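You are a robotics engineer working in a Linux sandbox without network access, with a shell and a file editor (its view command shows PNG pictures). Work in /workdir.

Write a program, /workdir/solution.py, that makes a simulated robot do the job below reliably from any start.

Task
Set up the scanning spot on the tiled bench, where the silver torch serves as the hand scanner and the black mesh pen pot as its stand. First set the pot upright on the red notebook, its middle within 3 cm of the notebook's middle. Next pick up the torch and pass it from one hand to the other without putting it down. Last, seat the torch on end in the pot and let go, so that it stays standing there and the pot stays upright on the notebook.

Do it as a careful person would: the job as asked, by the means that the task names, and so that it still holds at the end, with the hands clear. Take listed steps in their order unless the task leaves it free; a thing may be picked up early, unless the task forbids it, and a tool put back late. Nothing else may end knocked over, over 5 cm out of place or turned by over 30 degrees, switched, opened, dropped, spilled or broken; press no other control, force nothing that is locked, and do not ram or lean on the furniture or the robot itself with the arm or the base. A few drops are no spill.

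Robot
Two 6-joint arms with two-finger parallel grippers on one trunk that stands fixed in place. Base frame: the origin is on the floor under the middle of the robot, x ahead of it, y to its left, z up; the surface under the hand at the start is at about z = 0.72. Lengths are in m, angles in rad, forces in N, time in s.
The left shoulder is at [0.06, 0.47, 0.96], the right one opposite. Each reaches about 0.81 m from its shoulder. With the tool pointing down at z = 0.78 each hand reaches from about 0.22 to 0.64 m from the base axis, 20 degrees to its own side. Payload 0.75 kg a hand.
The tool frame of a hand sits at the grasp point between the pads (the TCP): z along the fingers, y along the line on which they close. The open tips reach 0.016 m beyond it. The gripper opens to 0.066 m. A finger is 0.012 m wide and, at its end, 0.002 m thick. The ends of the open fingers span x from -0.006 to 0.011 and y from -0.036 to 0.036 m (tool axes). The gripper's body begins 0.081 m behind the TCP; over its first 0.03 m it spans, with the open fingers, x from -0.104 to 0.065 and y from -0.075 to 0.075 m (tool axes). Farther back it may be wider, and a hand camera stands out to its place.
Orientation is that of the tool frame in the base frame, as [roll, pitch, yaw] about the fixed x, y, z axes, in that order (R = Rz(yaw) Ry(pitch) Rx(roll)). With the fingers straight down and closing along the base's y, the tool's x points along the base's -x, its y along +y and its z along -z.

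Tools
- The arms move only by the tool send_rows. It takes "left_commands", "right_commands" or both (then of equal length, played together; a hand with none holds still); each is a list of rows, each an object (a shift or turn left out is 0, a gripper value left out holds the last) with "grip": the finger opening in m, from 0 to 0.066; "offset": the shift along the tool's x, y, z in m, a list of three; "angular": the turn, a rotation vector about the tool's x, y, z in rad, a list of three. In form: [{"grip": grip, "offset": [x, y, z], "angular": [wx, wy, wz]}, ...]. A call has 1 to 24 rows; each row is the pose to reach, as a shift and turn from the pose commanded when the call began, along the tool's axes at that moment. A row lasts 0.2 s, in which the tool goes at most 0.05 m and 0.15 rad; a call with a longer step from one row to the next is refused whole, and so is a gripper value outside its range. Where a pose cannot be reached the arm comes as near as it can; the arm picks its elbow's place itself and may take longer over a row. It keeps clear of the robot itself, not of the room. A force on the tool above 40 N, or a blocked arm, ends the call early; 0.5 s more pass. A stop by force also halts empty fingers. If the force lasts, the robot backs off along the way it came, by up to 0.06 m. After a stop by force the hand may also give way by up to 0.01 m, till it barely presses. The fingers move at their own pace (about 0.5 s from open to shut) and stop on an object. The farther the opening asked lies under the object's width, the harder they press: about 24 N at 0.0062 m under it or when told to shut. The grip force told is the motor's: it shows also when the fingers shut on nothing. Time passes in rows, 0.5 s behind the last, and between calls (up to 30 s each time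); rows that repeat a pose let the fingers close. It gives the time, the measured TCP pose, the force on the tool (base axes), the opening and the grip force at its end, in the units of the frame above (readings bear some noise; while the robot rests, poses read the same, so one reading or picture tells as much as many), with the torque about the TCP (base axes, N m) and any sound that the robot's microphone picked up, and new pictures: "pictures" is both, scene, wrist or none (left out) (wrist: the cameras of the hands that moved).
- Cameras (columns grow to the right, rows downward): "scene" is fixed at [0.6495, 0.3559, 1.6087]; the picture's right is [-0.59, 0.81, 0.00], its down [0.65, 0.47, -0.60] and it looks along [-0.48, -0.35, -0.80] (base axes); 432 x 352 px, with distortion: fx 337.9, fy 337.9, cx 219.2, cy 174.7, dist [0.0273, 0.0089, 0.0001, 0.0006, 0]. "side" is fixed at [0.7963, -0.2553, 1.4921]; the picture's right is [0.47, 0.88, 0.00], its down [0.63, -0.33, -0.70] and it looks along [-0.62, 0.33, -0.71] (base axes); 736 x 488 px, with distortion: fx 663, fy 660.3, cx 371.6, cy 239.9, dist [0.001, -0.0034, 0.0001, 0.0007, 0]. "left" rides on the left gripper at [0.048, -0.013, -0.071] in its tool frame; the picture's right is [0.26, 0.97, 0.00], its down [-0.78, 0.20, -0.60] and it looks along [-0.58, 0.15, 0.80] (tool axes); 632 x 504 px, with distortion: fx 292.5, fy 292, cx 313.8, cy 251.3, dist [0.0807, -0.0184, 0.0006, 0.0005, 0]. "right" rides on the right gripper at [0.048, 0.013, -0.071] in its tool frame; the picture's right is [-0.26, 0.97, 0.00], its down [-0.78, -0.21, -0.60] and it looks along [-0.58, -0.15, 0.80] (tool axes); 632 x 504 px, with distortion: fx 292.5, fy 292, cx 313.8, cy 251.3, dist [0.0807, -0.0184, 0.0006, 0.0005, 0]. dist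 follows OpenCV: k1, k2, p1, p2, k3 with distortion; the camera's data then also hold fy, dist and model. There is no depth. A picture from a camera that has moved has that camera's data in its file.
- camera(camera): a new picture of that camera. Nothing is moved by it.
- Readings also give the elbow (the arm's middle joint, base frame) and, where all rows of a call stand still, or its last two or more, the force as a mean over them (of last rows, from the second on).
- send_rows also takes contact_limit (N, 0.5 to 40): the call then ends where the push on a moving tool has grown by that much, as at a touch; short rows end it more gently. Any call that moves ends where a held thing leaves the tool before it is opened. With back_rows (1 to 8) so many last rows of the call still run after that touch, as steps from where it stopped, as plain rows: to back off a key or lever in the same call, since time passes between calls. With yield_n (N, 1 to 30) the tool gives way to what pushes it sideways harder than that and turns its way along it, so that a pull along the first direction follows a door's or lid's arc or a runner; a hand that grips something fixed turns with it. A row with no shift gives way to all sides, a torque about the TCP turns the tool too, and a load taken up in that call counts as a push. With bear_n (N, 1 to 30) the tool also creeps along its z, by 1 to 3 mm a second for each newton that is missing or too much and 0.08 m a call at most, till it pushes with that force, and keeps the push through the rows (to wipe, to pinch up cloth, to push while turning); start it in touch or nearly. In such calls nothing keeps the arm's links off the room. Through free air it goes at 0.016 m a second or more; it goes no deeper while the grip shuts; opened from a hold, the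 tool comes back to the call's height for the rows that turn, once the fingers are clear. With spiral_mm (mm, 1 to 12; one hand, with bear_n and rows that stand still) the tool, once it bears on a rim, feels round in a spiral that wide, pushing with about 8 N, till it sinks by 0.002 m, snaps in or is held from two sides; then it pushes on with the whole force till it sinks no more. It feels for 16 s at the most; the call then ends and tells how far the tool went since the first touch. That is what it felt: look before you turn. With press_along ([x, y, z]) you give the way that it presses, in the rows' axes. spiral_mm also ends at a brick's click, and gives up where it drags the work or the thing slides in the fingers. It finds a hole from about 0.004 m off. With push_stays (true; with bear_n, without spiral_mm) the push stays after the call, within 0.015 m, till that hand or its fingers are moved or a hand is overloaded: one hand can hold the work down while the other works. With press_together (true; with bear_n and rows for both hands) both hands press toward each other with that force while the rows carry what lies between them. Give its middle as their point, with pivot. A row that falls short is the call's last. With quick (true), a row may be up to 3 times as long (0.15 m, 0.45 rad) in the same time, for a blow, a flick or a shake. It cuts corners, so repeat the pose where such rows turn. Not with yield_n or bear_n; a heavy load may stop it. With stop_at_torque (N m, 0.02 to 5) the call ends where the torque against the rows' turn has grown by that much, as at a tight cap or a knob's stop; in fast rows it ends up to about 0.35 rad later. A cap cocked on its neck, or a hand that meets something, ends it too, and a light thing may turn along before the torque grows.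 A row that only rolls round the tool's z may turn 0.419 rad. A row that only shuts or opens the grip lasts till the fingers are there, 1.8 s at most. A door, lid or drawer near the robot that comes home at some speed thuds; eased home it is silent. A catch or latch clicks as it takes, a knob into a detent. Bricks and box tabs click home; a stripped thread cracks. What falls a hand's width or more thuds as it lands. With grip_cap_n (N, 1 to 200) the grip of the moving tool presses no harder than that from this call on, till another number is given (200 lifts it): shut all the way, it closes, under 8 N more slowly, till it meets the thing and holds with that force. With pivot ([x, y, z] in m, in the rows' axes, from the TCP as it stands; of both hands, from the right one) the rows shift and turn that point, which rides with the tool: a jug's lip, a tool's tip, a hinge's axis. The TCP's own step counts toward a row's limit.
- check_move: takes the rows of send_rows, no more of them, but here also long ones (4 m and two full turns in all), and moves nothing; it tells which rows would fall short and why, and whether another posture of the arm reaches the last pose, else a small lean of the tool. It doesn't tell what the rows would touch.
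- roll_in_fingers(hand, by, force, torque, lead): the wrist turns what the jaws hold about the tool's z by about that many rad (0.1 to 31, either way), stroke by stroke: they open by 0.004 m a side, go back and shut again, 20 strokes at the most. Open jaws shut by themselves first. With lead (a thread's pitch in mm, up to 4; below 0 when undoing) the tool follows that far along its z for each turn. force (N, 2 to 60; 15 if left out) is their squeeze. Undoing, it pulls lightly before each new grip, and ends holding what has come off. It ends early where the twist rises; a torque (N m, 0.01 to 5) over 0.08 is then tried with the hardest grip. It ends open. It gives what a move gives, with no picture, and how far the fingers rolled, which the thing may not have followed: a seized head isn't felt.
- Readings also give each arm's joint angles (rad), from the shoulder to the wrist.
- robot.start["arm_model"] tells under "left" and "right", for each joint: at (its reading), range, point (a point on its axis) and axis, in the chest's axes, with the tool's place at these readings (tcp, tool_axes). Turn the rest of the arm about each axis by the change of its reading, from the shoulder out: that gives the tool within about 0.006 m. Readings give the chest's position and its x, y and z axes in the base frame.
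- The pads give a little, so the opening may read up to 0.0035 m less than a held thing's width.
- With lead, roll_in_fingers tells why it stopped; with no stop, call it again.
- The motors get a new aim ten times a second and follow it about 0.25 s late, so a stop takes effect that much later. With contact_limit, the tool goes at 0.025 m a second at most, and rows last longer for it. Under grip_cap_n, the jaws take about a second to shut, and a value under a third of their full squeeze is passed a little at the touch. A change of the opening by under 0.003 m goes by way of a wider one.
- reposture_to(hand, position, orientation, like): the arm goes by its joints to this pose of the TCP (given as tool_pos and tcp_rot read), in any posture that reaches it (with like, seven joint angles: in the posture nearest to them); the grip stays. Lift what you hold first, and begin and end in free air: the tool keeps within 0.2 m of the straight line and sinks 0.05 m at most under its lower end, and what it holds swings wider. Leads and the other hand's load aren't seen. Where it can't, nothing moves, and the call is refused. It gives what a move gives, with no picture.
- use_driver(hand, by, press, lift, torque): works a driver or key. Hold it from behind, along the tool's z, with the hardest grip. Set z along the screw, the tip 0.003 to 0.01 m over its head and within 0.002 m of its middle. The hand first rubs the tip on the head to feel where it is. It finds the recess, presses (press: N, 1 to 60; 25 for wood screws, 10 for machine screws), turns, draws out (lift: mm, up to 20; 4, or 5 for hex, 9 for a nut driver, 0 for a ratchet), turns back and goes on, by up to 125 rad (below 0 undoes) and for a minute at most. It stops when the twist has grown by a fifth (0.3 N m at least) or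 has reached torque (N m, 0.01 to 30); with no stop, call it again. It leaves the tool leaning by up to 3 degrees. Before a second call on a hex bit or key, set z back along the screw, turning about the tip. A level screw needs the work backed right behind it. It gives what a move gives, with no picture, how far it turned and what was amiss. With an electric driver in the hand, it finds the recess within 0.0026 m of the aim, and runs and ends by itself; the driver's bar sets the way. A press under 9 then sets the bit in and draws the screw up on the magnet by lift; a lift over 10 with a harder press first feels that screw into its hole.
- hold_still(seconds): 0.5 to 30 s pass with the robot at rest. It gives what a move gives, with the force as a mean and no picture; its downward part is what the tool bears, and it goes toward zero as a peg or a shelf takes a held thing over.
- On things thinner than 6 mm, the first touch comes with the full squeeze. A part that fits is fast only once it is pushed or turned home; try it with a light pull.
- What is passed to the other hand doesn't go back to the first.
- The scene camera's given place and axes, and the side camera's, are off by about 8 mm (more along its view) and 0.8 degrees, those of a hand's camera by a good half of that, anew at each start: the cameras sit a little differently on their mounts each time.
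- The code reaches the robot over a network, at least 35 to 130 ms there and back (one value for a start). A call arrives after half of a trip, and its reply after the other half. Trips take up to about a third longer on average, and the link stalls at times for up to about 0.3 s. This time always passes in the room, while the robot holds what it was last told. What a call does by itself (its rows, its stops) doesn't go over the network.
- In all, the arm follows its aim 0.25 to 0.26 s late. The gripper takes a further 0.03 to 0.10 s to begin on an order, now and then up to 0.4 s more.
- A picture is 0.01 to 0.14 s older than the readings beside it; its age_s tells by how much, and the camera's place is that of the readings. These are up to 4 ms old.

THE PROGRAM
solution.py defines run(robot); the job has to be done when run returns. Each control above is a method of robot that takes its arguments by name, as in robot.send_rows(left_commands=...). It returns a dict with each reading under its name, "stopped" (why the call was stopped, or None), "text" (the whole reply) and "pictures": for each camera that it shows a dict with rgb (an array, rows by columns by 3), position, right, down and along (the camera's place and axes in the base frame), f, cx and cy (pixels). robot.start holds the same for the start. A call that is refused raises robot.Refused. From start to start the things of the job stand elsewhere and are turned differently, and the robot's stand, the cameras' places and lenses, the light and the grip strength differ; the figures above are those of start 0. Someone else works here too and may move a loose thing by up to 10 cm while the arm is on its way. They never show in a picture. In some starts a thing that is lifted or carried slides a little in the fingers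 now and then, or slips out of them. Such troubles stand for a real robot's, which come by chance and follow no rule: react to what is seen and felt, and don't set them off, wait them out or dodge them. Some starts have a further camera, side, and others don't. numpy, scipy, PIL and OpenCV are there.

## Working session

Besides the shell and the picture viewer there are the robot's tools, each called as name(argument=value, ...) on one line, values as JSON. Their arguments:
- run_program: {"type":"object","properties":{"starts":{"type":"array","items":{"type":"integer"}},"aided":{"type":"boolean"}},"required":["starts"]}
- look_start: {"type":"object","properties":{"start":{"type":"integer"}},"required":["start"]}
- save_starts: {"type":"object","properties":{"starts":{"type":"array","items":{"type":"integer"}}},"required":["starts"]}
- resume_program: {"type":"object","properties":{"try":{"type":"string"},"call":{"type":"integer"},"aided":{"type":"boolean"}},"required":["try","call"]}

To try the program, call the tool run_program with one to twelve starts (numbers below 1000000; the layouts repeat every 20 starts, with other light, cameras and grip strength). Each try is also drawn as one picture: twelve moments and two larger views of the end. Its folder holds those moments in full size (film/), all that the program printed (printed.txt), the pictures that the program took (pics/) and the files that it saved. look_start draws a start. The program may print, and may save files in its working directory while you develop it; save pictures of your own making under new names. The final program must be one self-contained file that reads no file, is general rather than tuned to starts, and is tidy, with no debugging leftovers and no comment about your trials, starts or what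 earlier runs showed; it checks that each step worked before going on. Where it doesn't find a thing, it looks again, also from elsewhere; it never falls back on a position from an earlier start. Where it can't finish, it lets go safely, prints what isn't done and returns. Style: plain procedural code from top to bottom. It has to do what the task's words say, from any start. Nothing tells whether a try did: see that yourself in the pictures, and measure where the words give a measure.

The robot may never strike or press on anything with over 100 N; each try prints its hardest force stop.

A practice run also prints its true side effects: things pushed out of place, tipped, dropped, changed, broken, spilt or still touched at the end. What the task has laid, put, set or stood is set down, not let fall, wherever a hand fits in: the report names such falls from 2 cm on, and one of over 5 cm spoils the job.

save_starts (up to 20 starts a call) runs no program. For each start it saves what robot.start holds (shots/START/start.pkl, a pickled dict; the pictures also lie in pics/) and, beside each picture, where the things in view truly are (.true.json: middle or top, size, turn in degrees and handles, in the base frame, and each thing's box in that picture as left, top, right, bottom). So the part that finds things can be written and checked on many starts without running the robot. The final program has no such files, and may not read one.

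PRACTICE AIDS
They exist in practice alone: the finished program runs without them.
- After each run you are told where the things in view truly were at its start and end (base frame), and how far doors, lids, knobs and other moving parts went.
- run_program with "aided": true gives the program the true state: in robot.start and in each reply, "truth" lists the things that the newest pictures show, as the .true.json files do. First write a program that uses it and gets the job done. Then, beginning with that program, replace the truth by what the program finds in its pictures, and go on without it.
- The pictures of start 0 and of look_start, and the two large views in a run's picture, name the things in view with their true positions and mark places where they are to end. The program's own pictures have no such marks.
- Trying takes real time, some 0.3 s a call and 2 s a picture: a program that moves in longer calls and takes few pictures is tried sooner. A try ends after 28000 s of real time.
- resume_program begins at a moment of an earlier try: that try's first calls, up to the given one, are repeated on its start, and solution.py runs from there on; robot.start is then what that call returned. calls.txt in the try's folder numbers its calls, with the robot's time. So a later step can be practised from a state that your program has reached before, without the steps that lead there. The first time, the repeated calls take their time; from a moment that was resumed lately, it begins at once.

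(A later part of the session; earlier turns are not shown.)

```bash
cd /workdir && cat src/c_job.py
```

```text
# ---------------------------------------------------------------- looking about

def require(condition, complaint):
    if not condition:
        raise RuntimeError(complaint)


def look(robot, camera):
    view = prepare(robot.camera(camera=camera)["pictures"][camera], camera if camera in SIDE else None)
    view["place"] += lens_shift.get(camera, np.zeros(3)) @ view["axes"]
    return view


def pot_post(height=POT_HEIGHT):
    """The pot, once it is found, as a list of posts to keep clear of."""
    return [(places["pot"], POT_RADIUS, BOOK_Z + height)] if "pot" in places else []


def parked(hand):
    return np.abs(joints(hand) - rest_posture(hand)).max() < 0.15


def park(robot, hand):
    if not parked(hand):
        travel(robot, hand, rest_posture(hand), pot_post(TORCH_LENGTH))


def look_at(robot, hand, target, distance, steep, turn=0):
    """A view of a point from a posture that leaves the other arm room to rise."""
    posts, other = pot_post(TORCH_LENGTH), joints(OTHER[hand])
    goal = view_posture(hand, target, distance, steep, turn, posts, [other, other - [0, 0.2, 0, 0, 0, 0]])
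    travel(robot, hand, goal, posts)
    return look(robot, hand)


def likeliest(things, view, spot, radius):
    """The pose of whichever thing is best seen resting near a spot, and by how much its score is enough."""
    fits = {thing: fit_resting(thing, view, at_height(spot, RESTING_Z[thing]), radius) for thing in things}
    return ranked((pose, score - SURE[thing]) for thing, (pose, score) in fits.items())[0]


def find(robot, *things):
    """Find one of the things with a hand's camera: where the fixed cameras suggest, else all over the bench."""
    views = [look(robot, camera) for camera in robot.start["pictures"] if camera not in SIDE]
    hints = [pose[:3] for pose, _ in ranked(likeliest(things, view, SURVEY.mean(0), 0.6) for view in views)]
    for spot in [*hints, *SURVEY[np.argsort(norm(SURVEY - hints[0]))]]:
        spot = at_height(spot, RESTING_Z[things[0]])
        hand = "left" if spot[1] > 0 else "right"
        park(robot, OTHER[hand])
        pose, margin = likeliest(things, look_at(robot, hand, spot, 0.35, 1.15), spot, 0.22)
        if margin > 0:
            return pose
    raise RuntimeError(f"the {things[0]} is not to be seen")


def pot_offset(robot, eye):
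    """How far the pot's foot is from the notebook's middle; None where they cannot both be seen."""
    foot = places["pot"]
    for turn in (0, 0.5, -0.5):
        view = look_at(robot, eye, foot, 0.39, 0.95, turn)
        book, book_score = fit_resting("notebook", view, foot, 0.16)
        pot, pot_score = fit_near("pot", [view], np.r_[foot + POT_HEIGHT / 2 * UP, UP], [0.03, 0.03, 0.012], 0.15)
        if book_score > SURE["notebook"] and pot_score > SURE["pot"]:
            rays = np.array([pot[:3] - POT_HEIGHT / 2 * pot[3:], book[:3]]) - view["place"]
            return (rays[0] / rays[0, 2] - rays[1] / rays[1, 2]) * (BOOK_Z - view["place"][2])
    return None


def look_by_pot(robot, eye):
    """A view whose camera is set right by the upright pot in it, and where the pot seemed to stand."""
    view, middle = look(robot, eye), places["pot"] + POT_HEIGHT / 2 * UP
    pot, score = fit_resting("pot", view, middle, 0.13)
    require(score > SURE["pot"] and norm(pot[:3] - middle) < 0.06, "the pot is not to be seen where it was set")
    level = turn_onto(pot[3:], UP)
    view.update(place=middle + level @ (view["place"] - pot[:3]), axes=view["axes"] @ level.T)
    return view, at_height(pot[:3], BOOK_Z)


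# ---------------------------------------------------------------- gripping

def holds(hand, thing):
    least, most = HELD_WIDTH[thing]
    return least < readings[hand + "_grip_width"] < most and readings[hand + "_gripper_force"] > 2


def in_hand(hand, pose):
    """A thing's pose in the tool frame: its hold."""
    pos, rot = tool(hand)
    return np.r_[(pose[:3] - pos) @ rot, pose[3:] @ rot]


def in_room(hand, held):
    pos, rot = tool(hand)
    return np.r_[pos + rot @ held[:3], rot @ held[3:]]


def torch_balls(pose):
    return np.c_[pose[:3] + TORCH_BALLS[:, :1] * pose[3:], TORCH_BALLS[:, 1]]


def line_up(robot, hand, thing, pose, grasp):
    """Bring the open fingers up to a resting thing by their own camera; gives its pose as last seen."""
    pos, rot = grasp(pose)
    ready, _ = inverse(hand, pos - 0.08 * rot[:, 2] + 0.04 * UP, rot, inverse(hand, pos, rot)[0])
    travel(robot, hand, ready, pot_post())
    for back, leeway in [(0.085, 0.065)] + [(0.065, 0.045)] * 3:
        settle(robot, hand, pos - back * rot[:, 2], rot, within=0.006)
        view = look(robot, hand)
        seen, score = ranked([fit_resting(thing, view, at_height(pose[:3], RESTING_Z[thing]), 0.12),
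                              fit_near(thing, [view], pose, [0.02, 0.02, 0.008], 0.06, shiny=thing == "torch")])[0]
        change = norm(seen[:3] - pose[:3])
        require(score > SEEN_AGAIN and change < leeway and seen[3:] @ pose[3:] > 0.95,
                f"the {thing} is not where it was")
        pose = seen
        pos, rot = grasp(pose)
        if back < 0.08 and change < 0.012:
            break
    return pose


def touch_down(robot, hand):
    """Lower the tool gently until it, or what it holds, bears on something."""
    for _ in range(7):
        pos, rot = tool(hand)
        if send(robot, hand, [{}] * 8, bear_n=3, press_along=list(-UP @ rot)) or pos[2] - tool(hand)[0][2] < 0.003:
            break


def grip(robot, hand, thing):
    set_grip(robot, hand, 0)
    if not holds(hand, thing):
        set_grip(robot, hand, OPEN)
        raise RuntimeError(f"the {hand} hand has missed the {thing}")


def withdraw(robot, hand):
    """Draw an empty hand back along its fingers and open it."""
    pos, rot = tool(hand)
    slide(robot, hand, pos - 0.075 * rot[:, 2] + 0.01 * UP)
    if readings[hand + "_grip_width"] < OPEN - 0.005:
        set_grip(robot, hand, OPEN)


# ---------------------------------------------------------------- the pot

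def find_pot(robot):
    """Find the pot and note its place; after the first time it may have fallen over."""
    pot = find(robot, *POTS) if "pot" in places else find(robot, "pot")
    places["pot"] = at_height(pot[:3], BOOK_Z)
    places.setdefault("pot at first", places["pot"])
    return pot


def fallen(pot):
    return pot[5] < 0.5


def pinch(hand, pot, side, lean, yaw):
    """Tool poses that pinch the pot's wall at its mouth."""
    rot = about("z", bearing(hand, pot[:3]) + yaw) @ about("y", np.pi - lean)
    if fallen(pot):
        rot = turn_onto(UP, pot[3:]) @ rot
    rim = pot[:3] + (POT_HEIGHT / 2 - 0.003) * pot[3:] + (POT_RADIUS - 0.002) * side[..., None] * rot[..., 1]
    return rim - turned(rot, np.array([0.003, 0, -0.012])), rot


def plan_pinch(hand, ends):
    """The cost and the side, lean and yaw of the pinch that serves best at both ends of the pot's way."""
    choices = grid([1, -1], np.radians(np.arange(0, 46, 5)), np.radians(np.arange(-90, 91, 10)))
    cost = 8 * choices[:, 1] ** 2 + 0.2 * choices[:, 2] ** 2
    for pot in ends:
        q, strain = inverse(hand, *pinch(hand, pot, *choices.T))
        cost = cost + strain + crowding(room(arm_balls(hand, q), BENCH_Z + 0.04), 0.025)
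    return cost.min(), hand, choices[cost.argmin()]


def carry_pot(robot, hand, pot, goal, choice):
    """Pinch the pot, carry it low to the notebook and put it right there under the other hand's camera."""
    pot = line_up(robot, hand, "pot", pot, lambda pose: pinch(hand, pose, *choice))
    pos, rot = pinch(hand, pot, *choice)
    settle(robot, hand, pos + 0.05 * UP, rot, within=0.004)
    slide(robot, hand, pos + 0.005 * UP, rot, 0.01)
    settle(robot, hand, pos, rot, within=0.005)
    grip(robot, hand, "pot")
    settle(robot, hand, pos + 0.045 * UP, rot, 0.01, 0.008)
    pos, rot = pinch(hand, goal, *choice)
    foot = at_height(goal[:3] - pos, 0)
    for tries_left in (2, 1, 0):
        require(holds(hand, "pot"), "the pot has slipped from the fingers")
        settle(robot, hand, pos + 0.03 * UP, rot, within=0.005)
        require(holds(hand, "pot"), "the pot has slipped from the fingers")
        slide(robot, hand, pos + 0.012 * UP, rot, 0.006)
        touch_down(robot, hand)
        places["pot"] = at_height(tool(hand)[0] + foot, BOOK_Z)
        offset = pot_offset(robot, OTHER[hand])
        if offset is None or norm(offset) < 0.014 or not tries_left:
            break
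        if norm(offset) > 0.03:
            park(robot, OTHER[hand])
        pos = tool(hand)[0] - offset
        settle(robot, hand, tool(hand)[0] + 0.03 * UP, rot, within=0.012)
    release_pot(robot, hand)


def release_pot(robot, hand):
    """Open the fingers no wider than the pot allows and lift them out of it."""
    set_grip(robot, hand, 0.05)
    pos, rot = tool(hand)
    slide(robot, hand, pos + 0.06 * UP - 0.045 * rot[:, 2])
    set_grip(robot, hand, OPEN)


def plan_righting(hand, pot, stood):
    """The cost of standing a fallen pot up, the pinch that takes it, and the posture that sets it down."""
    yaws = np.radians(np.arange(0, 360, 10))
    choices = grid([1, -1], np.radians(np.arange(-50, 51, 5)), yaws).reshape(-1, len(yaws), 3)
    costs = []
    for pose in (pot, stood):
        q, strain = inverse(hand, *pinch(hand, pose, *np.moveaxis(choices, -1, 0)))
        costs.append(strain + crowding(room(arm_balls(hand, q, FINGER_BALLS), BENCH_Z), 0.03) + choices[..., 1] ** 2)
    total = costs[0].min(1) + costs[1].min(1)
    best = total.argmin()
    return total[best], hand, choices[best, costs[0][best].argmin()], q[best, costs[1][best].argmin()]


def right_pot(robot, pot, stands):
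    """Pinch the fallen pot and set it down in whichever of the upright poses is easiest to reach."""
    cost, hand, choice, q = min(plan_righting(hand, pot, stood) for hand in SIDE for stood in stands)
    require(cost < 40, "the fallen pot is out of reach")
    park(robot, OTHER[hand])
    pot = line_up(robot, hand, "fallen pot", pot, lambda pose: pinch(hand, pose, *choice))
    pos, rot = pinch(hand, pot, *choice)
    settle(robot, hand, pos - 0.045 * rot[:, 2], rot, within=0.005)
    settle(robot, hand, pos, rot, 0.01, 0.005)
    grip(robot, hand, "pot")
    held = in_hand(hand, pot)
    slide(robot, hand, pos + 0.1 * UP)
    require(holds(hand, "pot"), "the pot has slipped from the fingers")
    _, _, pos, rot = forward(hand, q)
    travel(robot, hand, inverse(hand, pos + 0.06 * UP, rot, q)[0], load=[np.r_[held[:3], POT_HEIGHT / 2]])
    require(holds(hand, "pot"), "the pot has slipped from the fingers")
    settle(robot, hand, pos + 0.02 * UP, rot, 0.01, 0.008)
    touch_down(robot, hand)
    places["pot"] = at_height(in_room(hand, held)[:3], BOOK_Z)
    release_pot(robot, hand)


def pot_is_set(robot, eye, within=0.02):
    """Whether the pot is seen upright on the middle of the notebook."""
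    park(robot, OTHER[eye])
    offset = pot_offset(robot, eye)
    return offset is not None and norm(offset) < within


def set_pot(robot):
    """Stand the pot on the middle of the notebook, unless it is there already."""
    goal = np.r_[at_height(find(robot, "notebook")[:3], BOOK_Z + POT_HEIGHT / 2), UP]
    pot = find_pot(robot)
    if fallen(pot):
        right_pot(robot, pot, [goal, np.r_[at_height(places["pot at first"], RESTING_Z["pot"]), UP]])
        pot = find_pot(robot)
        require(not fallen(pot), "the pot still lies on its side")
    pot = np.r_[at_height(pot[:3], RESTING_Z["pot"]), UP]
    cost, hand, choice = min(plan_pinch(hand, (pot, goal)) for hand in SIDE)
    if norm(pot - goal) < 0.06 and pot_is_set(robot, hand):
        return
    require(cost < 40, "the pot or the notebook is out of reach")
    park(robot, OTHER[hand])
    carry_pot(robot, hand, pot, goal, choice)
    require(pot_is_set(robot, OTHER[hand]), "the pot is not on the middle of the notebook")


# ---------------------------------------------------------------- the torch

def clasp(torch, along, flip, lean, roll):
    """Tool poses that take a lying torch from above, at a place along its axis."""
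    rot = about("z", np.arctan2(torch[4], torch[3]) + flip) @ about("x", roll) @ about("y", np.pi - lean)
    return torch[:3] + along[..., None] * torch[3:], rot


def plan_clasp(hand, torch, along):
    """The cost and the parameters of the best grasp near a place along the torch."""
    choices = grid(along + np.array([0, 0.006, -0.01, -0.02]) * np.sign(along), [0, np.pi],
                   np.radians(np.arange(-50, 51, 5)), np.radians(np.arange(-25, 26, 5)))
    q, cost = inverse(hand, *clasp(torch, *choices.T))
    balls, body = arm_balls(hand, q), torch_balls(torch)
    cost = cost + 100 * np.abs(choices[:, 0] - along) + 3 * choices[:, 2] ** 2 + 20 * choices[:, 3] ** 2
    cost = cost + 0.5 * (choices[:, 1] == 0) + crowding(room(balls, BENCH_Z, pot_post()), 0.02)
    cost = cost + crowding(gap_between((balls[0][:, :3], balls[1][:3]), (body[:, :3], body[:, 3])), 0.008)
    return cost.min(), hand, choices[cost.argmin()]


def pick_torch(robot, taker):
    """Pick up the torch, by its tail where the hand that it was passed to has lost it; gives hand and hold."""
    torch = find(robot, "torch")
    torch[2], torch[5] = TORCH_Z, TORCH_SLOPE
    places["torch"] = torch[:3]
    cost, hand, choice = plan_clasp(taker, torch, -0.045) if taker else (np.inf, None, None)
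    if cost > 15:
        cost, hand, choice = min(plan_clasp(hand, torch, 0.009) for hand in SIDE if hand != taker)
    require(cost < 60, "the torch is out of reach")
    park(robot, OTHER[hand])
    torch = line_up(robot, hand, "torch", torch, lambda pose: clasp(pose, *choice))
    pos, rot = clasp(torch, *choice)
    settle(robot, hand, pos - 0.04 * rot[:, 2], rot, within=0.005)
    slide(robot, hand, pos + 0.008 * UP, rot, 0.01)
    touch_down(robot, hand)
    slide(robot, hand, tool(hand)[0] + 0.012 * UP)  # The soft arm hardly rises by this; it unloads the fingertips.
    grip(robot, hand, "torch")
    held = in_hand(hand, torch) * [1, 0, 1, 1, 0, 1]
    slide(robot, hand, pos + 0.15 * UP - 0.04 * rot[:, 2])
    require(holds(hand, "torch"), "the torch has slipped from the fingers")
    return hand, held


def upright(held, heading):
    """Tool axes that hold the torch head down with the fingers pointing along a heading."""
    up = -unit(held[3:])
    left = unit(np.cross(up, [0, 0, 1]))
    return about("z", heading) @ np.array([np.cross(left, up), left, up])


def tail_hold(pitch):
    """The torch in a hand that has it by the tail, with the fingers pitched towards its head."""
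    return np.outer([TAIL_GRIP, 1], [np.cos(pitch), 0, np.sin(pitch)]).ravel()


def plan_seat(hand, held, like=None):
    """The cost and tool pose of standing the torch in the pot, and the posture for hovering above that."""
    rot = upright(held, bearing(hand, places["pot"]) + np.radians(np.arange(-60, 61, 2)))
    pos = places["pot"] + SEATED * UP - turned(rot, held[:3])
    q, cost = inverse(hand, pos, rot)
    above, strain = inverse(hand, pos + HOVER * UP, rot, q)
    gap = room(arm_balls(hand, q), BENCH_Z + 0.06, pot_post())
    cost = cost + strain + 0.3 * norm(q - above) ** 2 + crowding(gap, 0.02)
    if like is not None:
        cost = cost + 20 * norm(rot[..., 2] - like[:, 2]) ** 2
    best = cost.argmin()
    return cost[best], pos[best], rot[best], above[best]


def peering(pos, rot, back):
    """A tool position drawn back from a hold on the tail, and lowered so that its camera sees more of the torch."""
    return pos + rot @ [0.8 * (back - 0.04), 0, -back]


def plan_pass(giver, held, taken):
    """Tool poses of the two hands on the upright torch, over the free bench beside the notebook."""
    taker = OTHER[giver]
    spot = places["pot"] + 0.17 * unit(places["pot at first"] - places["pot"])

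    def poses(x):
        tilt = about("x", x[..., 3]) @ about("y", x[..., 4])
        rots = tilt @ upright(held, x[..., 5]), tilt @ upright(taken, x[..., 6])
        return [(x[..., :3] - turned(rot, hold[:3]), rot) for rot, hold in zip(rots, (held, taken))]

    def score(x):
        cost = 40 * norm((x[:, :3] - spot)[:, :2]) ** 2 + 3 * x[:, 2] + 2 * norm(x[:, 3:5]) ** 2
        arms = []
        for hand, hold, (pos, rot) in zip((giver, taker), (held, taken), poses(x)):
            q, strain = inverse(hand, pos, rot)
            drawn_back = peering(pos, rot, 0.14) if hand == taker else pos - 0.08 * rot[..., 2]
            back, back_strain = inverse(hand, drawn_back, rot, q)
            gap = np.minimum(room(arm_balls(hand, q, torch_balls(hold)), BENCH_Z + 0.04, pot_post()),
                             room(arm_balls(hand, back), BENCH_Z + 0.06, pot_post()))
            cost = cost + strain + back_strain + crowding(gap, 0.07)
            arms.append(arm_balls(hand, q))
        return -cost - crowding(gap_between(*arms), 0.05)

    guesses = [np.r_[at_height(spot, BENCH_Z + 0.25), 0, 0, k * np.pi / 2, bearing(taker, spot)] for k in range(4)]
    plans = [climb(score, guess, [0.05, 0.05, 0.04, 0.3, 0.3, 0.6, 0.4], 14, 400) for guess in guesses]
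    return poses(ranked(plans)[0][0])


def pass_torch(robot, giver, held):
    """Offer the torch head down and take it by the tail with the other hand; gives the new hold."""
    taker = OTHER[giver]
    pitches = np.radians(np.arange(5, 46, 5))
    taken = tail_hold(min(pitches, key=lambda pitch: plan_seat(taker, tail_hold(pitch))[0] + 3 * (pitch - 0.4) ** 2))
    offer, (pos, rot) = plan_pass(giver, held, taken)
    park(robot, taker)
    travel(robot, giver, inverse(giver, *offer)[0], pot_post(), torch_balls(held))
    require(holds(giver, "torch"), "the torch has slipped from the fingers")
    settle(robot, giver, *offer, within=0.008)
    torch = in_room(giver, held)
    ready, _ = inverse(taker, peering(pos, rot, 0.15), rot, inverse(taker, pos, rot)[0])
    travel(robot, taker, ready, pot_post() + [(torch[:3], 0.03, torch[2] + 0.09)])
    for back, doubt, enough in ((0.14, 0.02, 0.37), (0.08, 0.008, UNSEEN), (0.045, 0.005, UNSEEN)):
        settle(robot, taker, peering(pos, rot, back), rot, within=0.005)
        require(holds(giver, "torch"), "the torch has slipped from the fingers")
        torch, score = fit_near("torch", [look(robot, taker)], torch, doubt, 7 * doubt)
        require(score > enough, "the torch is not to be seen in the hand that offers it")
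        rot = turn_onto(rot @ taken[3:], torch[3:]) @ rot
        pos = torch[:3] - rot @ taken[:3]
    settle(robot, taker, pos + 0.003 * rot[:, 2], rot, 0.012)
    require(norm(tool(taker)[0] - pos) < 0.012, "the other hand does not get to the torch")
    grip(robot, taker, "torch")
    set_grip(robot, giver, OPEN)
    withdraw(robot, giver)
    require(holds(taker, "torch"), "the other hand has not kept hold of the torch")
    return taken


def seat_torch(robot, hand, held):
    """Lower the torch into the pot, watched by the other hand's camera, and let go once it stands."""
    eye, column = OTHER[hand], pot_post(HOVER + TORCH_LENGTH)
    _, pos, rot, above = plan_seat(hand, held)

    def watch(turn):
        target = places["pot"] + 0.07 * UP
        return view_posture(eye, target, 0.27, 0.9, RNG.normal(turn, 0.08), column, [joints(hand), above])

    travel(robot, eye, watch(-0.5 * SIDE[eye]), pot_post() + [(tool(hand)[0], 0.03, tool(hand)[0][2] + 0.04)])
    require(holds(hand, "torch"), "the torch has slipped from the fingers")
    travel(robot, hand, inverse(hand, pos + (HOVER + 0.03) * UP, rot, above)[0], pot_post(), torch_balls(held))
    require(holds(hand, "torch"), "the torch has slipped from the fingers")
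    settle(robot, hand, pos + HOVER * UP, rot, within=0.005)
    first, _ = look_by_pot(robot, eye)
    travel(robot, eye, watch(0.5 * SIDE[eye]), column)
    second, foot = look_by_pot(robot, eye)
    torch, score = fit_near("torch", [first, second], in_room(hand, held), 0.018, 0.12)
    require(holds(hand, "torch"), "the torch has slipped from the fingers")
    require(score > 0.28, "the torch is not to be seen over the pot")
    _, pos, rot, _ = plan_seat(hand, in_hand(hand, torch), rot)
    settle(robot, hand, pos + (POT_HEIGHT + 0.018) * UP, rot, 0.01)
    require(norm((tool(hand)[0] - pos)[:2]) < 0.009, "the torch does not get over the pot")
    require(norm(look_by_pot(robot, eye)[1] - foot) < 0.015, "the pot is not where it was")
    for height in (POT_HEIGHT - 0.025, 0.012):
        require(not slide(robot, hand, pos + height * UP, rot, 0.008), "the torch does not go into the pot")
    touch_down(robot, hand)
    require(tool(hand)[0][2] < pos[2] + 0.035, "the torch does not go into the pot")
    set_grip(robot, hand, OPEN)
    withdraw(robot, hand)
    park(robot, hand)


def torch_stands(robot, eye):
    """Whether the torch is seen to stand on end in the pot."""
    foot = places["pot"]
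    park(robot, OTHER[eye])
    for turn in (0.5, 0, -0.5):
        view = look_at(robot, eye, foot + 0.07 * UP, 0.29, 0.9, turn * SIDE[eye])
        pot, pot_score = fit_resting("pot", view, foot + POT_HEIGHT / 2 * UP, 0.1)
        standing = np.r_[pot[:3] + (SEATED - POT_HEIGHT / 2) * pot[3:], -pot[3:]]
        torch, score = fit_near("torch", [view], standing, 0.008, 0.12, shiny=True)
        if pot_score > SURE["pot"] and score > 0.24 and norm(torch[:3] - standing[:3]) < 0.025:
            return True
    return False


def lay_down(robot, hand, held):
    """Lay the held torch on a free place of the bench and let go."""
    rot = about("z", np.radians(np.arange(0, 360, 15))) @ about("y", np.pi / 2) @ upright(held, 0.0)
    spots = at_height(np.array([places["torch"], places["pot at first"]]), TORCH_Z)
    q, cost = inverse(hand, spots[:, None] - turned(rot, held[:3]), rot)
    q = q.reshape(-1, 6)[np.argmin(cost + crowding(room(arm_balls(hand, q), BENCH_Z, pot_post()), 0.02))]
    _, _, pos, rot = forward(hand, q)
    park(robot, OTHER[hand])
    travel(robot, hand, inverse(hand, pos + 0.12 * UP, rot, q)[0], pot_post(), torch_balls(held))
    slide(robot, hand, pos + 0.02 * UP, rot)
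    touch_down(robot, hand)
    set_grip(robot, hand, OPEN)
    withdraw(robot, hand)


# ---------------------------------------------------------------- the job

def stand_back(robot):
    """After a mishap, set a held pot down, draw the empty hands back and lift a held torch clear of the pot."""
    for hand in sorted(SIDE, key=lambda hand: holds(hand, "torch")):
        pos, rot = tool(hand)
        if holds(hand, "torch"):
            settle(robot, hand, at_height(pos, max(pos[2], BOOK_Z + HOVER + SEATED + TAIL_GRIP)), rot, 0.01, 0.015)
        elif holds(hand, "pot"):
            touch_down(robot, hand)
            release_pot(robot, hand)
        elif not parked(hand):
            withdraw(robot, hand)


def run(robot):
    """Work through the steps; after a mishap, go on from what the hands hold and the cameras show."""
    readings.update(robot.start)
    places.clear()
    lens_shift.update({hand: fit_lens(robot.start["pictures"][hand], hand) for hand in SIDE})
    hand = held = taker = None
    undone, mishaps = STEPS, 0
    for _ in range(14):
        try:
            if hand and holds(hand, "torch") and mishaps >= 3:
                lay_down(robot, hand, held)
            if not (hand and holds(hand, "torch")):
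                if taker and torch_stands(robot, OTHER[taker]):
                    undone = [] if pot_is_set(robot, OTHER[taker], 0.03) else STEPS[:1]
                    break
                undone = STEPS
                set_pot(robot)
                undone = STEPS[1:]
                hand, held = pick_torch(robot, taker)
                mishaps = 0
            if hand != taker:
                held = pass_torch(robot, hand, held)
                hand = taker = OTHER[hand]
            undone = STEPS[2:]
            seat_torch(robot, hand, held)
        except (RuntimeError, robot.Refused) as mishap:
            print(f"Trying again: {mishap}.")
            mishaps += 1
            stand_back(robot)
    if hand and holds(hand, "torch"):
        lay_down(robot, hand, held)
    for hand in SIDE:
        park(robot, hand)
    print("Not done: " + "; ".join(undone) + "." if undone else "Done.")
```

```bash
cd /workdir && python3 -c "
from PIL import Image
d='runs/025_start112/'
fs=['film/02_19s.png','film/03_32s.png','film/04_53s.png','film/05_66s.png','pics/042_right.png','pics/056_right.png']
ims=[Image.open(d+f).convert('RGB') for f in fs]
print([i.size for i in ims])
W=Image.new('RGB',(640*3,520*2))
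for k,i in enumerate(ims):
    i=i.resize((632,int(632*i.size[1]/i.size[0])))
    W.paste(i,(640*(k%3),520*(k//3)))
W.save('/tmp/c112.png')
"; cat ed.py; cat build.sh; cat src/d_log.py; ls
```

```text
[(640, 400), (640, 400), (640, 400), (640, 400), (632, 504), (632, 504)]
def sub(f,a,b):
    p='/workdir/src/'+f;s=open(p).read();assert s.count(a)==1,(s.count(a),a);open(p,'w').write(s.replace(a,b))
#!/bin/sh
cd /workdir
if [ "$1" = final ]; then cat src/a_motion.py src/b_vision.py src/c_job.py | grep -v '# DEBUG' > solution.py
else cat src/a_motion.py src/b_vision.py src/c_job.py src/d_log.py $1 > solution.py; fi
python -m py_compile solution.py && wc -l solution.py


# ================================================================ development logging (not part of the final program)
import pickle,sys,inspect,traceback,time as _time
LOG=[];TR={}
def _where():
    return '>'.join(f'{f.function}' for f in reversed(inspect.stack(0)[2:]) if f.function in _STEPS)
_STEPS={'find','pot_offset','look_by_pot','line_up','touch_down','grip','withdraw','set_pot','pick_torch','pass_torch','seat_torch','torch_stands','park','travel','settle','lay_down','right_pot','carry_pot','look_at'}
def _tr():
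    return ' '.join(f"{n[0] if n!='pen pot' else 'p'}{np.round(np.array(t['centre'])*1000).astype(int)}t{t['tilt']}" for n,t in TR.items() if n in('pen pot','torch'))
class _Robot:
    def __init__(s,r): s.r=r;s.start=r.start;s.Refused=r.Refused;s.note(r.start)
    def note(s,r):
        for t in r.get('truth') or []: TR[t['name']]=t
    def camera(s,camera):
        r=s.r.camera(camera=camera);s.note(r);p=dict(r['pictures'][camera]);p['png']=cv2.imencode('.png',p.pop('rgb'))[1]
        LOG.append(dict(tag=_where(),cam=camera,pic=p,fits=[],readings={**{k:v for k,v in readings.items() if k not in('pictures','text','arm_model')},'truth':list(TR.values())}))
        return r
    def said(s,r,h,kind):
        s.note(r);print(f"{r['time']:6.1f} {_where():42s} {kind} {h[0]} {np.round(np.array(r[h+'_tool_pos'])*1000).astype(int)} g{r[h+'_grip_width']*1000:.1f} F{np.round(r[h+'_contact_force']).astype(int)} {_tr()}", 'STOP '+r['stopped'] if r['stopped'] else '')
        for l in r['text'].split('\n'):
            if l and not l.startswith(('left','right','chest','time','stops so far')) and not(r['stopped'] and r['stopped'][:30] in l): print('TEXT',l[:200])
        return r
    def send_rows(s,**k): return s.said(s.r.send_rows(**k),'left' if 'left_commands' in k else 'right','rows')
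    def reposture_to(s,**k): return s.said(s.r.reposture_to(**k),k['hand'],'repo')
_fit=fit
def fit(thing,views,*a,**k):
    p,sc=_fit(thing,views,*a,**k);t=TR.get({'pot':'pen pot'}.get(thing,thing))
    LOG[-1]['fits'].append((thing,p.copy(),sc,views[-1]['place'],views[-1]['axes']))
    print(f"   FIT #{len(LOG)-1} {LOG[-1]['cam']} {LOG[-1]['tag']} {thing} {sc:.2f} {np.round(p[:3]*1000).astype(int)} {p[3:].round(2)}",'err '+str(np.round((p[:3]-t['centre'])*1000).astype(int)) if t else '')
    return p,sc
def _tell(f):
    def g(*a,**k):
        r=f(*a,**k)
        if f.__name__=='plan_seat':
            if inspect.stack(0)[1].function!='<lambda>': print('   PLAN seat',round(r[0],2),r[3].round(2),'held',a[1].round(3))
        else: print('   PLAN',f.__name__,[np.round(x,3).tolist() if not isinstance(x,str) else x for x in r] if isinstance(r,tuple) else r)
        return r
    return g
plan_righting,fit_lens,plan_pinch,plan_clasp,plan_seat,pot_offset=map(_tell,(plan_righting,fit_lens,plan_pinch,plan_clasp,plan_seat,pot_offset))
_run=run
def run(robot):
    np.set_printoptions(suppress=True,linewidth=200,precision=3);keep=sys.stdout;sys.stdout=open('out.txt','w',buffering=1)
    try: _run(_Robot(robot))
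    except Exception: print('CRASH',traceback.format_exc()[-600:].replace('\n',' | '))
    finally:
        pickle.dump(LOG,open('log.pkl','wb'));sys.stdout=keep
        for l in open('out.txt'):
            if l[0] not in ' 0123456789r' or 'STOP' in l: print(l[:7]+l[l.index('STOP'):][:110].rstrip() if 'STOP' in l else l.rstrip()[:(9 if 'enough' in l else 600) if 'CRASH' in l else 140])
__pycache__
build.sh
dev.py
ed.py
kin.py
mont.py
pics
runs
shots
show.sh
sim.py
solution.py
solution_v1.py
solution_v2.py
src
src_bak_009
src_bak_017
src_v1
src_v2
start0
t1.py
t10.py
t11.py
t12.py
t13.py
t14.py
t15.py
t16.py
t17.py
t18.py
t19.py
t2.py
t20.py
t21.py
t22.py
t23.py
t24.py
t25.py
t3.py
t4.py
t5.py
t6.py
t7.py
t8.py
t9.py
v
vf.py
x_drop.py
x_fail.py
x_lift.py
x_noside.py
x_tip.py
```

View /tmp/c112.png

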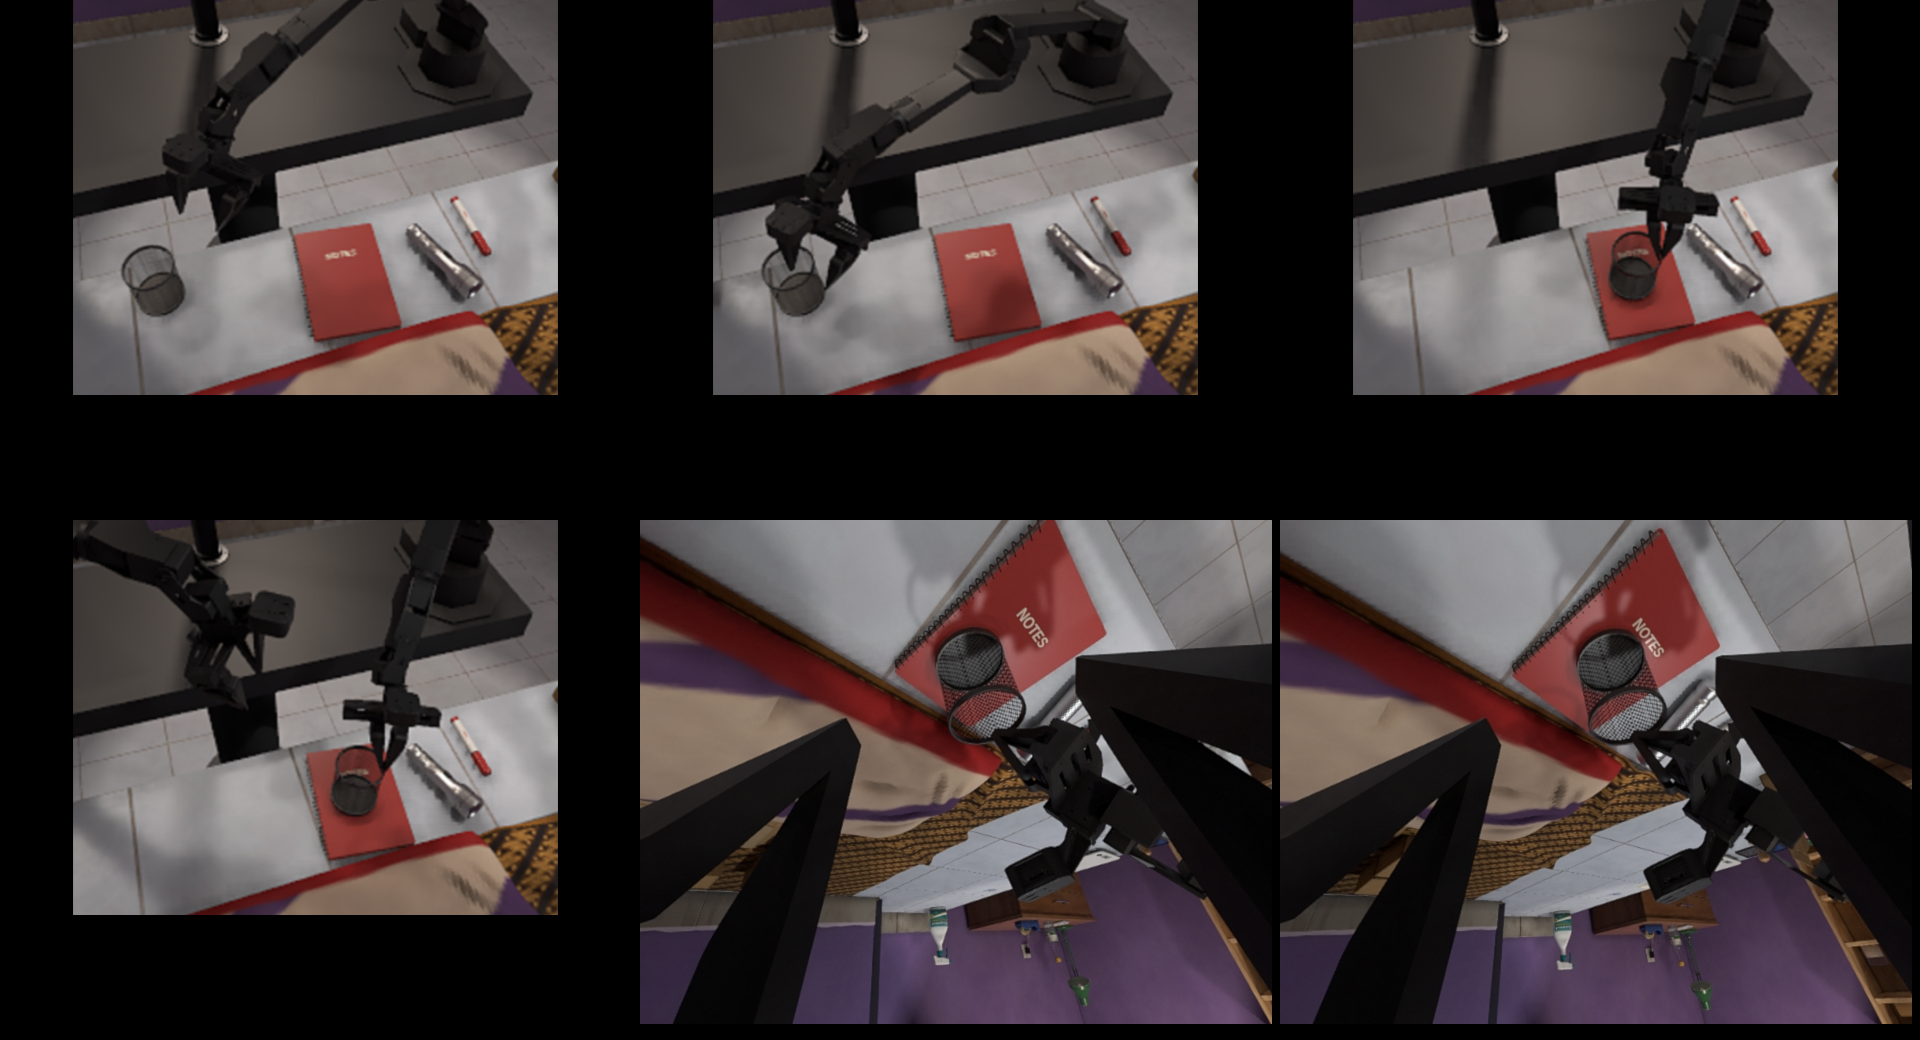

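```bash
cd /workdir && diff -r src src_v2 && ./build.sh && cat show.sh
```

```text
1088 solution.py
#!/bin/sh
grep -v 'stops so far' /workdir/runs/$1/out.txt | sed 's/  */ /g; s/\[ /[/g; s/set_pot/SP/; s/pick_torch/PT/; s/pass_torch/PA/; s/seat_torch/ST/' | cut -c1-${2:-170}
```

run_program(starts=[112], aided=true)

```text
start 112: the program ran to its end; ended at 212 s after 122 calls; force stops 0; side effects: none; picture: runs/026_start112/film.png
truly, at the start (base frame, m): pen pot middle [0.316, -0.152, 0.769], turned 89.0 degrees; notebook middle [0.415, 0.11, 0.726], turned 83.0 degrees; torch middle [0.434, 0.291, 0.742], turned 17.0 degrees; low wooden cupboard middle [1.097, -0.912, 0.95], turned -90.0 degrees; marker pen middle [0.38, 0.379, 0.729], turned 0.0 degrees
truly, at the end (base frame, m): pen pot middle [0.4, 0.112, 0.782], turned 140.0 degrees; notebook middle [0.415, 0.11, 0.726], turned 83.0 degrees; torch middle [0.402, 0.116, 0.819], turned -84.0 degrees; low wooden cupboard middle [1.097, -0.912, 0.95], turned -90.0 degrees; marker pen middle [0.38, 0.379, 0.729], turned 0.0 degrees; first lid wing of the open box middle [0.423, 0.594, 0.819], turned to 6.0 degrees (shut 90.0, open 0.0); tuck flap of the open box middle [0.433, 0.68, 0.884], turned to 4.0 degrees (shut 90.0, open 0.0); lid of the open box middle [0.425, 0.68, 0.823], turned to -8.0 degrees (shut 90.0, open -10.0); first side wall of the open box middle [0.365, 0.608, 0.748], turned to 90.0 degrees (shut 90.0, open 0.0)
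truly, parts that move: first lid wing of the open box turns from 90 (shut) to 0 (open) degrees: 6 at the start, 6 to 6 on the way, 6 at the end; tuck flap of the open box turns from 90 (shut) to 0 (open) degrees: 4 at the start, 4 to 4 on the way, 4 at the end; lid of the open box turns from 90 (shut) to -10 (open) degrees: -8 at the start, -8 to -8 on the way, -8 at the end; first side wall of the open box turns from 90 (shut) to 0 (open) degrees: 90 at the start, 90 to 90 on the way, 90 at the end; first back ear of the open box turns from 90 (shut) to 0 (open) degrees: 90 at the start, 90 to 90 on the way, 90 at the end; rim fold of the open box turns from 90 (shut) to 0 (open) degrees: 90 at the start, 90 to 90 on the way, 90 at the end; back wall of the open box turns from 90 (shut) to 0 (open) degrees: 90 at the start, 90 to 90 on the way, 90 at the end; front wall of the open box turns from 90 (shut) to 0 (open) degrees: 90 at the start, 90 to 90 on the way, 90 at the end
Trying again: the pot is not where it was.
Done.
```

```bash
cd /workdir && cp solution_v2.py solution.py && ./show.sh 026_start112 | head -110
```

```text
 PLAN fit_lens [0.008 0.002 -0.01 ]
 PLAN fit_lens [-0.003 0.004 0.012]
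 FIT #1 side SP>find notebook 0.86 [431 83 742] [-0.99 0.12 -0. ] err [16 -27 16]
 FIT #1 side SP>find notebook 0.85 [403 97 751] [-0.99 0.13 -0.03] err [-12 -13 25]
 4.7 SP>find>park>travel repo r [407 -343 1093] g66.4 F[14 6 8] p[316 -152 769]t0 t[434 291 742]t0 
 6.5 SP>find>look_at>travel repo l [382 151 974] g65.9 F[12 -14 1] p[316 -152 769]t0 t[434 291 742]t0 
 FIT #2 left SP>find>look_at notebook 0.89 [423 119 734] [-0.98 0.18 0. ] err [8 9 8]
 FIT #4 side SP>find pot 0.68 [331 -175 778] [0.03 0.02 1. ] err [15 -23 9]
 FIT #4 side SP>find pot 0.67 [309 -161 783] [-0.03 -0.01 1. ] err [-7 -9 14]
 11.6 SP>find>park>travel repo l [407 341 1094] g65.9 F[12 -4 6] p[316 -152 769]t0 t[434 291 742]t0 
 13.4 SP>find>look_at>travel repo r [287 -245 1025] g66.4 F[11 9 5] p[316 -152 769]t0 t[434 291 742]t0 
 FIT #5 right SP>find>look_at pot 0.66 [319 -157 773] [-0.03 -0.01 1. ] err [3 -5 4]
 PLAN plan_pinch [4.35, 'left', [1.0, 0.611, 0.349]]
 PLAN plan_pinch [5.416, 'right', [1.0, 0.785, 0.349]]
 16.2 SP>park>travel repo r [401 -344 1100] g66.4 F[-13 -4 -9] p[316 -152 769]t0 t[434 291 742]t0 
 18.3 SP>carry_pot>line_up>travel repo l [322 -99 908] g65.9 F[-7 18 1] p[316 -152 769]t0 t[434 291 742]t0 
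 19.4 SP>carry_pot>line_up>settle rows l [323 -108 888] g65.9 F[2 -4 6] p[316 -152 769]t0 t[434 291 742]t0 
 20.4 SP>carry_pot>line_up>settle rows l [320 -101 877] g65.9 F[4 -9 2] p[316 -178 769]t0 t[434 291 742]t0 
 21.4 SP>carry_pot>line_up>settle rows l [320 -101 877] g65.9 F[-1 7 -2] p[318 -237 769]t0 t[434 291 742]t0 
 FIT #6 left SP>carry_pot>line_up pot 0.39 [312 -231 769] [-0.05 0.04 1. ] err [-6 6 0]
 FIT #6 left SP>carry_pot>line_up pot 0.39 [312 -231 770] [-0.05 0.04 1. ] err [-6 6 1]
Trying again: the pot is not where it was.
 25.0 withdraw rows l [291 -72 937] g65.9 F[7 -19 -2] p[318 -237 769]t0 t[434 291 742]t0 
 FIT #8 side SP>find notebook 0.86 [430 84 739] [-0.99 0.11 0.01] err [15 -26 13]
 FIT #8 side SP>find notebook 0.69 [408 100 742] [0.99 -0.12 0.05] err [-7 -10 16]
 28.8 SP>find>look_at>travel repo l [383 151 975] g65.9 F[11 -11 0] p[318 -237 769]t0 t[434 291 742]t0 
 FIT #9 left SP>find>look_at notebook 0.87 [423 119 733] [-0.98 0.18 0. ] err [8 9 7]
 FIT #11 side SP>find pot 0.71 [333 -259 777] [0.02 0.03 1. ] err [15 -22 8]
 FIT #11 side SP>find fallen pot 0.39 [320 -264 758] [-0.95 -0.29 -0.12] 
 FIT #11 side SP>find pot 0.66 [309 -244 784] [-0.03 -0.01 1. ] err [-9 -7 15]
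 FIT #11 side SP>find fallen pot 0.22 [852 366 769] [0.84 0.54 -0.02] 
 41.5 SP>find>park>travel repo l [407 342 1093] g65.9 F[10 -4 2] p[318 -237 769]t0 t[434 291 742]t0 
 43.5 SP>find>look_at>travel repo r [277 -319 1029] g66.4 F[10 7 6] p[318 -237 769]t0 t[434 291 742]t0 
 FIT #12 right SP>find>look_at pot 0.66 [320 -244 774] [-0.03 -0. 1. ] err [2 -7 5]
 FIT #12 right SP>find>look_at fallen pot 0.23 [191 -94 747] [1. 0.02 0.01] 
 PLAN plan_pinch [81.381, 'left', [-1.0, 0.785, -0.349]]
 PLAN plan_pinch [5.781, 'right', [1.0, 0.698, 0.349]]
 49.4 SP>carry_pot>line_up>travel repo r [267 -261 917] g66.4 F[1 3 2] p[318 -237 769]t0 t[434 291 742]t0 
 50.6 SP>carry_pot>line_up>settle rows r [263 -265 880] g66.4 F[0 1 4] p[318 -237 769]t0 t[434 291 742]t0 
 FIT #13 right SP>carry_pot>line_up pot 0.44 [314 -234 768] [-0.03 -0.01 1. ] err [-4 3 -1]
 FIT #13 right SP>carry_pot>line_up pot 0.44 [314 -234 768] [-0.03 -0.01 1. ] err [-4 3 -1]
 54.0 SP>carry_pot>line_up>settle rows r [263 -249 852] g66.4 F[-7 -8 4] p[318 -237 769]t0 t[434 291 742]t0 
 FIT #14 right SP>carry_pot>line_up pot 0.37 [315 -232 768] [-0.05 -0.02 1. ] err [-3 5 -1]
 FIT #14 right SP>carry_pot>line_up pot 0.38 [315 -232 768] [-0.05 -0.02 1. ] err [-3 5 -1]
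 57.3 SP>carry_pot>settle rows r [283 -207 856] g66.4 F[-8 -8 2] p[318 -237 769]t0 t[434 291 742]t0 
 59.1 SP>carry_pot rows r [288 -203 815] g66.4 F[0 3 7] p[318 -237 769]t0 t[434 291 742]t0 
 60.1 SP>carry_pot>settle rows r [284 -205 807] g66.4 F[2 4 7] p[318 -237 769]t0 t[434 291 742]t0 
 61.7 SP>carry_pot>grip rows r [285 -206 807] g6.1 F[2 2 10] p[318 -233 771]t3 t[434 291 742]t0 
 63.5 SP>carry_pot>settle rows r [275 -211 838] g3.7 F[2 -2 -9] p[312 -233 803]t6 t[434 291 742]t0 
 64.6 SP>carry_pot>settle rows r [283 -208 852] g3.7 F[1 2 -8] p[321 -229 817]t8 t[434 291 742]t0 
 69.0 SP>carry_pot>settle rows r [393 136 865] g3.6 F[-16 -25 0] p[436 130 832]t12 t[434 291 742]t0 
 69.9 SP>carry_pot>settle rows r [389 137 855] g3.6 F[-3 -6 3] p[431 131 821]t11 t[434 291 742]t0 
 71.5 SP>carry_pot rows r [387 139 834] g3.6 F[2 4 4] p[429 133 801]t11 t[434 291 742]t0 
 73.7 SP>carry_pot>touch_down rows r [388 141 822] g3.6 F[1 1 8] p[430 134 789]t12 t[434 291 742]t0 
 75.8 SP>carry_pot>touch_down rows r [388 141 822] g3.6 F[-1 -1 8] p[430 135 789]t12 t[434 291 742]t0 
 77.8 SP>carry_pot>pot_offset>look_at>travel repo l [316 248 991] g65.9 F[10 -7 3] p[430 135 789]t12 t[434 291 742]t0 
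 FIT #15 left SP>carry_pot>pot_offset>look_at notebook 0.80 [414 121 733] [-0.98 0.18 -0.03] err [-1 11 7]
 FIT #15 left SP>carry_pot>pot_offset>look_at pot 0.37 [428 139 789] [-0.18 -0.16 0.97] err [-2 4 0]
 PLAN pot_offset [0.028 0.021 -0. ]
 80.6 SP>carry_pot>park>travel repo l [401 344 1099] g65.9 F[-11 4 -9] p[430 135 789]t12 t[434 291 742]t0 
 81.8 SP>carry_pot>settle rows r [384 135 822] g3.6 F[-7 -13 -3] p[425 127 788]t8 t[434 291 742]t0 
 83.0 SP>carry_pot>settle rows r [385 139 838] g3.6 F[2 6 -8] p[426 132 804]t10 t[434 291 742]t0 
 83.9 SP>carry_pot>settle rows r [387 140 850] g3.6 F[3 6 -10] p[429 134 816]t11 t[434 291 742]t0 
 85.1 SP>carry_pot>settle rows r [364 122 857] g3.6 F[16 25 -8] p[406 114 823]t12 t[434 291 742]t0 
 86.0 SP>carry_pot>settle rows r [361 120 854] g3.6 F[13 22 -8] p[403 113 820]t11 t[434 291 742]t0 
 87.6 SP>carry_pot rows r [361 122 855] g3.6 F[-6 -10 1] p[404 116 822]t12 t[434 291 742]t0 
 89.8 SP>carry_pot>touch_down rows r [362 125 839] g3.6 F[-2 -4 4] p[405 118 805]t13 t[434 291 742]t0 
 91.9 SP>carry_pot>touch_down rows r [364 127 823] g3.6 F[2 -1 8] p[407 121 790]t14 t[434 291 742]t0 
 94.1 SP>carry_pot>touch_down rows r [364 127 823] g3.4 F[-1 -1 8] p[407 121 790]t14 t[434 291 742]t0 
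 96.0 SP>carry_pot>pot_offset>look_at>travel repo l [302 234 994] g65.9 F[9 -8 4] p[407 122 790]t14 t[434 291 742]t0 
 FIT #16 left SP>carry_pot>pot_offset>look_at notebook 0.84 [416 120 734] [0.98 -0.18 0.03] err [1 10 8]
 FIT #16 left SP>carry_pot>pot_offset>look_at pot 0.39 [406 127 791] [-0.21 -0.2 0.96] err [-1 5 1]
 PLAN pot_offset [0.006 0.011 -0. ]
 99.1 SP>carry_pot rows r [363 128 823] g48.9 F[2 2 1] p[405 123 782]t0 t[434 291 742]t0 
 100.9 SP>carry_pot rows r [353 97 886] g49.4 F[12 20 -6] p[400 112 782]t0 t[434 291 742]t0 
 102.2 SP>carry_pot rows r [354 96 887] g66.2 F[11 19 -6] p[400 112 782]t0 t[434 291 742]t0 
 106.6 SP>park>travel repo r [406 -343 1089] g66.2 F[3 2 -7] p[400 112 782]t0 t[434 291 742]t0 
 107.9 SP>pot_offset>look_at>travel repo l [300 234 994] g65.9 F[-3 5 -7] p[400 112 782]t0 t[434 291 742]t0 
 FIT #17 left SP>pot_offset>look_at notebook 0.89 [416 120 734] [-0.99 0.17 -0.03] err [1 10 8]
 FIT #17 left SP>pot_offset>look_at pot 0.60 [399 117 783] [-0.05 -0.02 1. ] err [-1 5 1]
 PLAN pot_offset [-0.014 -0.002 -0. ]
 FIT #19 side PT>find torch 0.69 [438 264 732] [0.96 0.25 0.15] err [4 -27 -10]
 FIT #19 side PT>find torch 0.62 [433 283 748] [0.94 0.35 -0.02] err [-1 -8 6]
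 117.3 PT>find>look_at>travel repo l [367 314 993] g65.9 F[-10 4 -5] p[400 112 782]t0 t[434 291 742]t0 
 FIT #20 left PT>find>look_at torch 0.48 [440 297 732] [0.96 0.26 0.08] err [6 6 -10]
 PLAN plan_clasp [0.122, 'left', [0.009, 3.142, 0.0, 0.0]]
 PLAN plan_clasp [1350.859, 'right', [-0.011, 3.142, -0.873, -0.436]]
 121.2 PT>line_up>travel repo l [443 301 855] g65.9 F[-12 4 2] p[400 112 782]t0 t[434 291 742]t0 
 122.4 PT>line_up>settle rows l [453 298 828] g65.9 F[0 0 5] p[400 112 782]t0 t[434 291 742]t0 
 FIT #21 left PT>line_up torch 0.46 [438 294 738] [0.97 0.24 0.09] err [4 3 -4]
 FIT #21 left PT>line_up torch 0.46 [438 294 738] [0.97 0.24 0.09] err [4 3 -4]
 125.0 PT>line_up>settle rows l [448 297 804] g65.9 F[4 -1 5] p[400 112 782]t0 t[434 291 742]t0 
 FIT #22 left PT>line_up torch 0.45 [431 291 734] [0.96 0.25 0.09] err [-3 0 -8]
 FIT #22 left PT>line_up torch 0.46 [434 291 737] [0.97 0.24 0.1 ] err [0 0 -5]
 127.5 PT>settle rows l [444 294 777] g65.9 F[4 -1 6] p[400 112 782]t0 t[434 291 742]t0 
 129.0 PT rows l [442 294 747] g65.9 F[4 0 5] p[400 112 782]t0 t[434 291 742]t0 
 131.2 PT>touch_down rows l [440 294 736] g65.9 F[-4 2 11] p[400 112 782]t0 t[434 291 742]t0 
 133.3 PT>touch_down rows l [441 294 736] g65.9 F[-4 2 10] p[400 112 782]t0 t[434 291 742]t0 
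 134.3 PT rows l [438 296 736] g65.9 F[9 -5 -7] p[400 112 782]t0 t[434 291 742]t0 
 135.9 PT>grip rows l [436 296 736] g25.9 F[8 -4 0] p[400 112 782]t0 t[432 297 742]t0 
 138.6 PT rows l [440 294 918] g25.9 F[-1 0 -10] p[400 112 782]t0 t[435 294 924]t2 
 142.5 PA>travel repo l [499 78 1074] g25.9 F[3 -3 -7] p[400 112 782]t0 t[497 86 1078]t63 
 144.7 PA>travel repo l [356 -42 943] g25.9 F[2 -4 4] p[400 112 782]t0 t[364 -27 947]t86 
 145.6 PA>settle rows l [353 -42 944] g25.9 F[3 -4 1] p[400 112 782]t0 t[362 -27 948]t86 
 150.0 PA>travel repo r [327 -200 931] g66.2 F[3 3 7] p[400 112 782]t0 t[361 -27 949]t86 
 151.0 PA>settle rows r [324 -194 931] g66.2 F[-3 -4 -5] p[400 112 782]t0 t[361 -27 949]t86 
 151.9 PA>settle rows r [328 -190 934] g66.2 F[-2 -3 -12] p[400 112 782]t0 t[361 -27 948]t86 
 FIT #23 right PA torch 0.49 [350 -19 949] [-0.08 0. -1. ] err [-11 8 1]
 154.7 PA>settle rows r [339 -102 982] g66.2 F[0 -2 -12] p[400 112 782]t0 t[361 -27 948]t86 
 FIT #24 right PA torch 0.45 [354 -25 944] [-0.08 0.02 -1. ] err [-7 2 -4]
```

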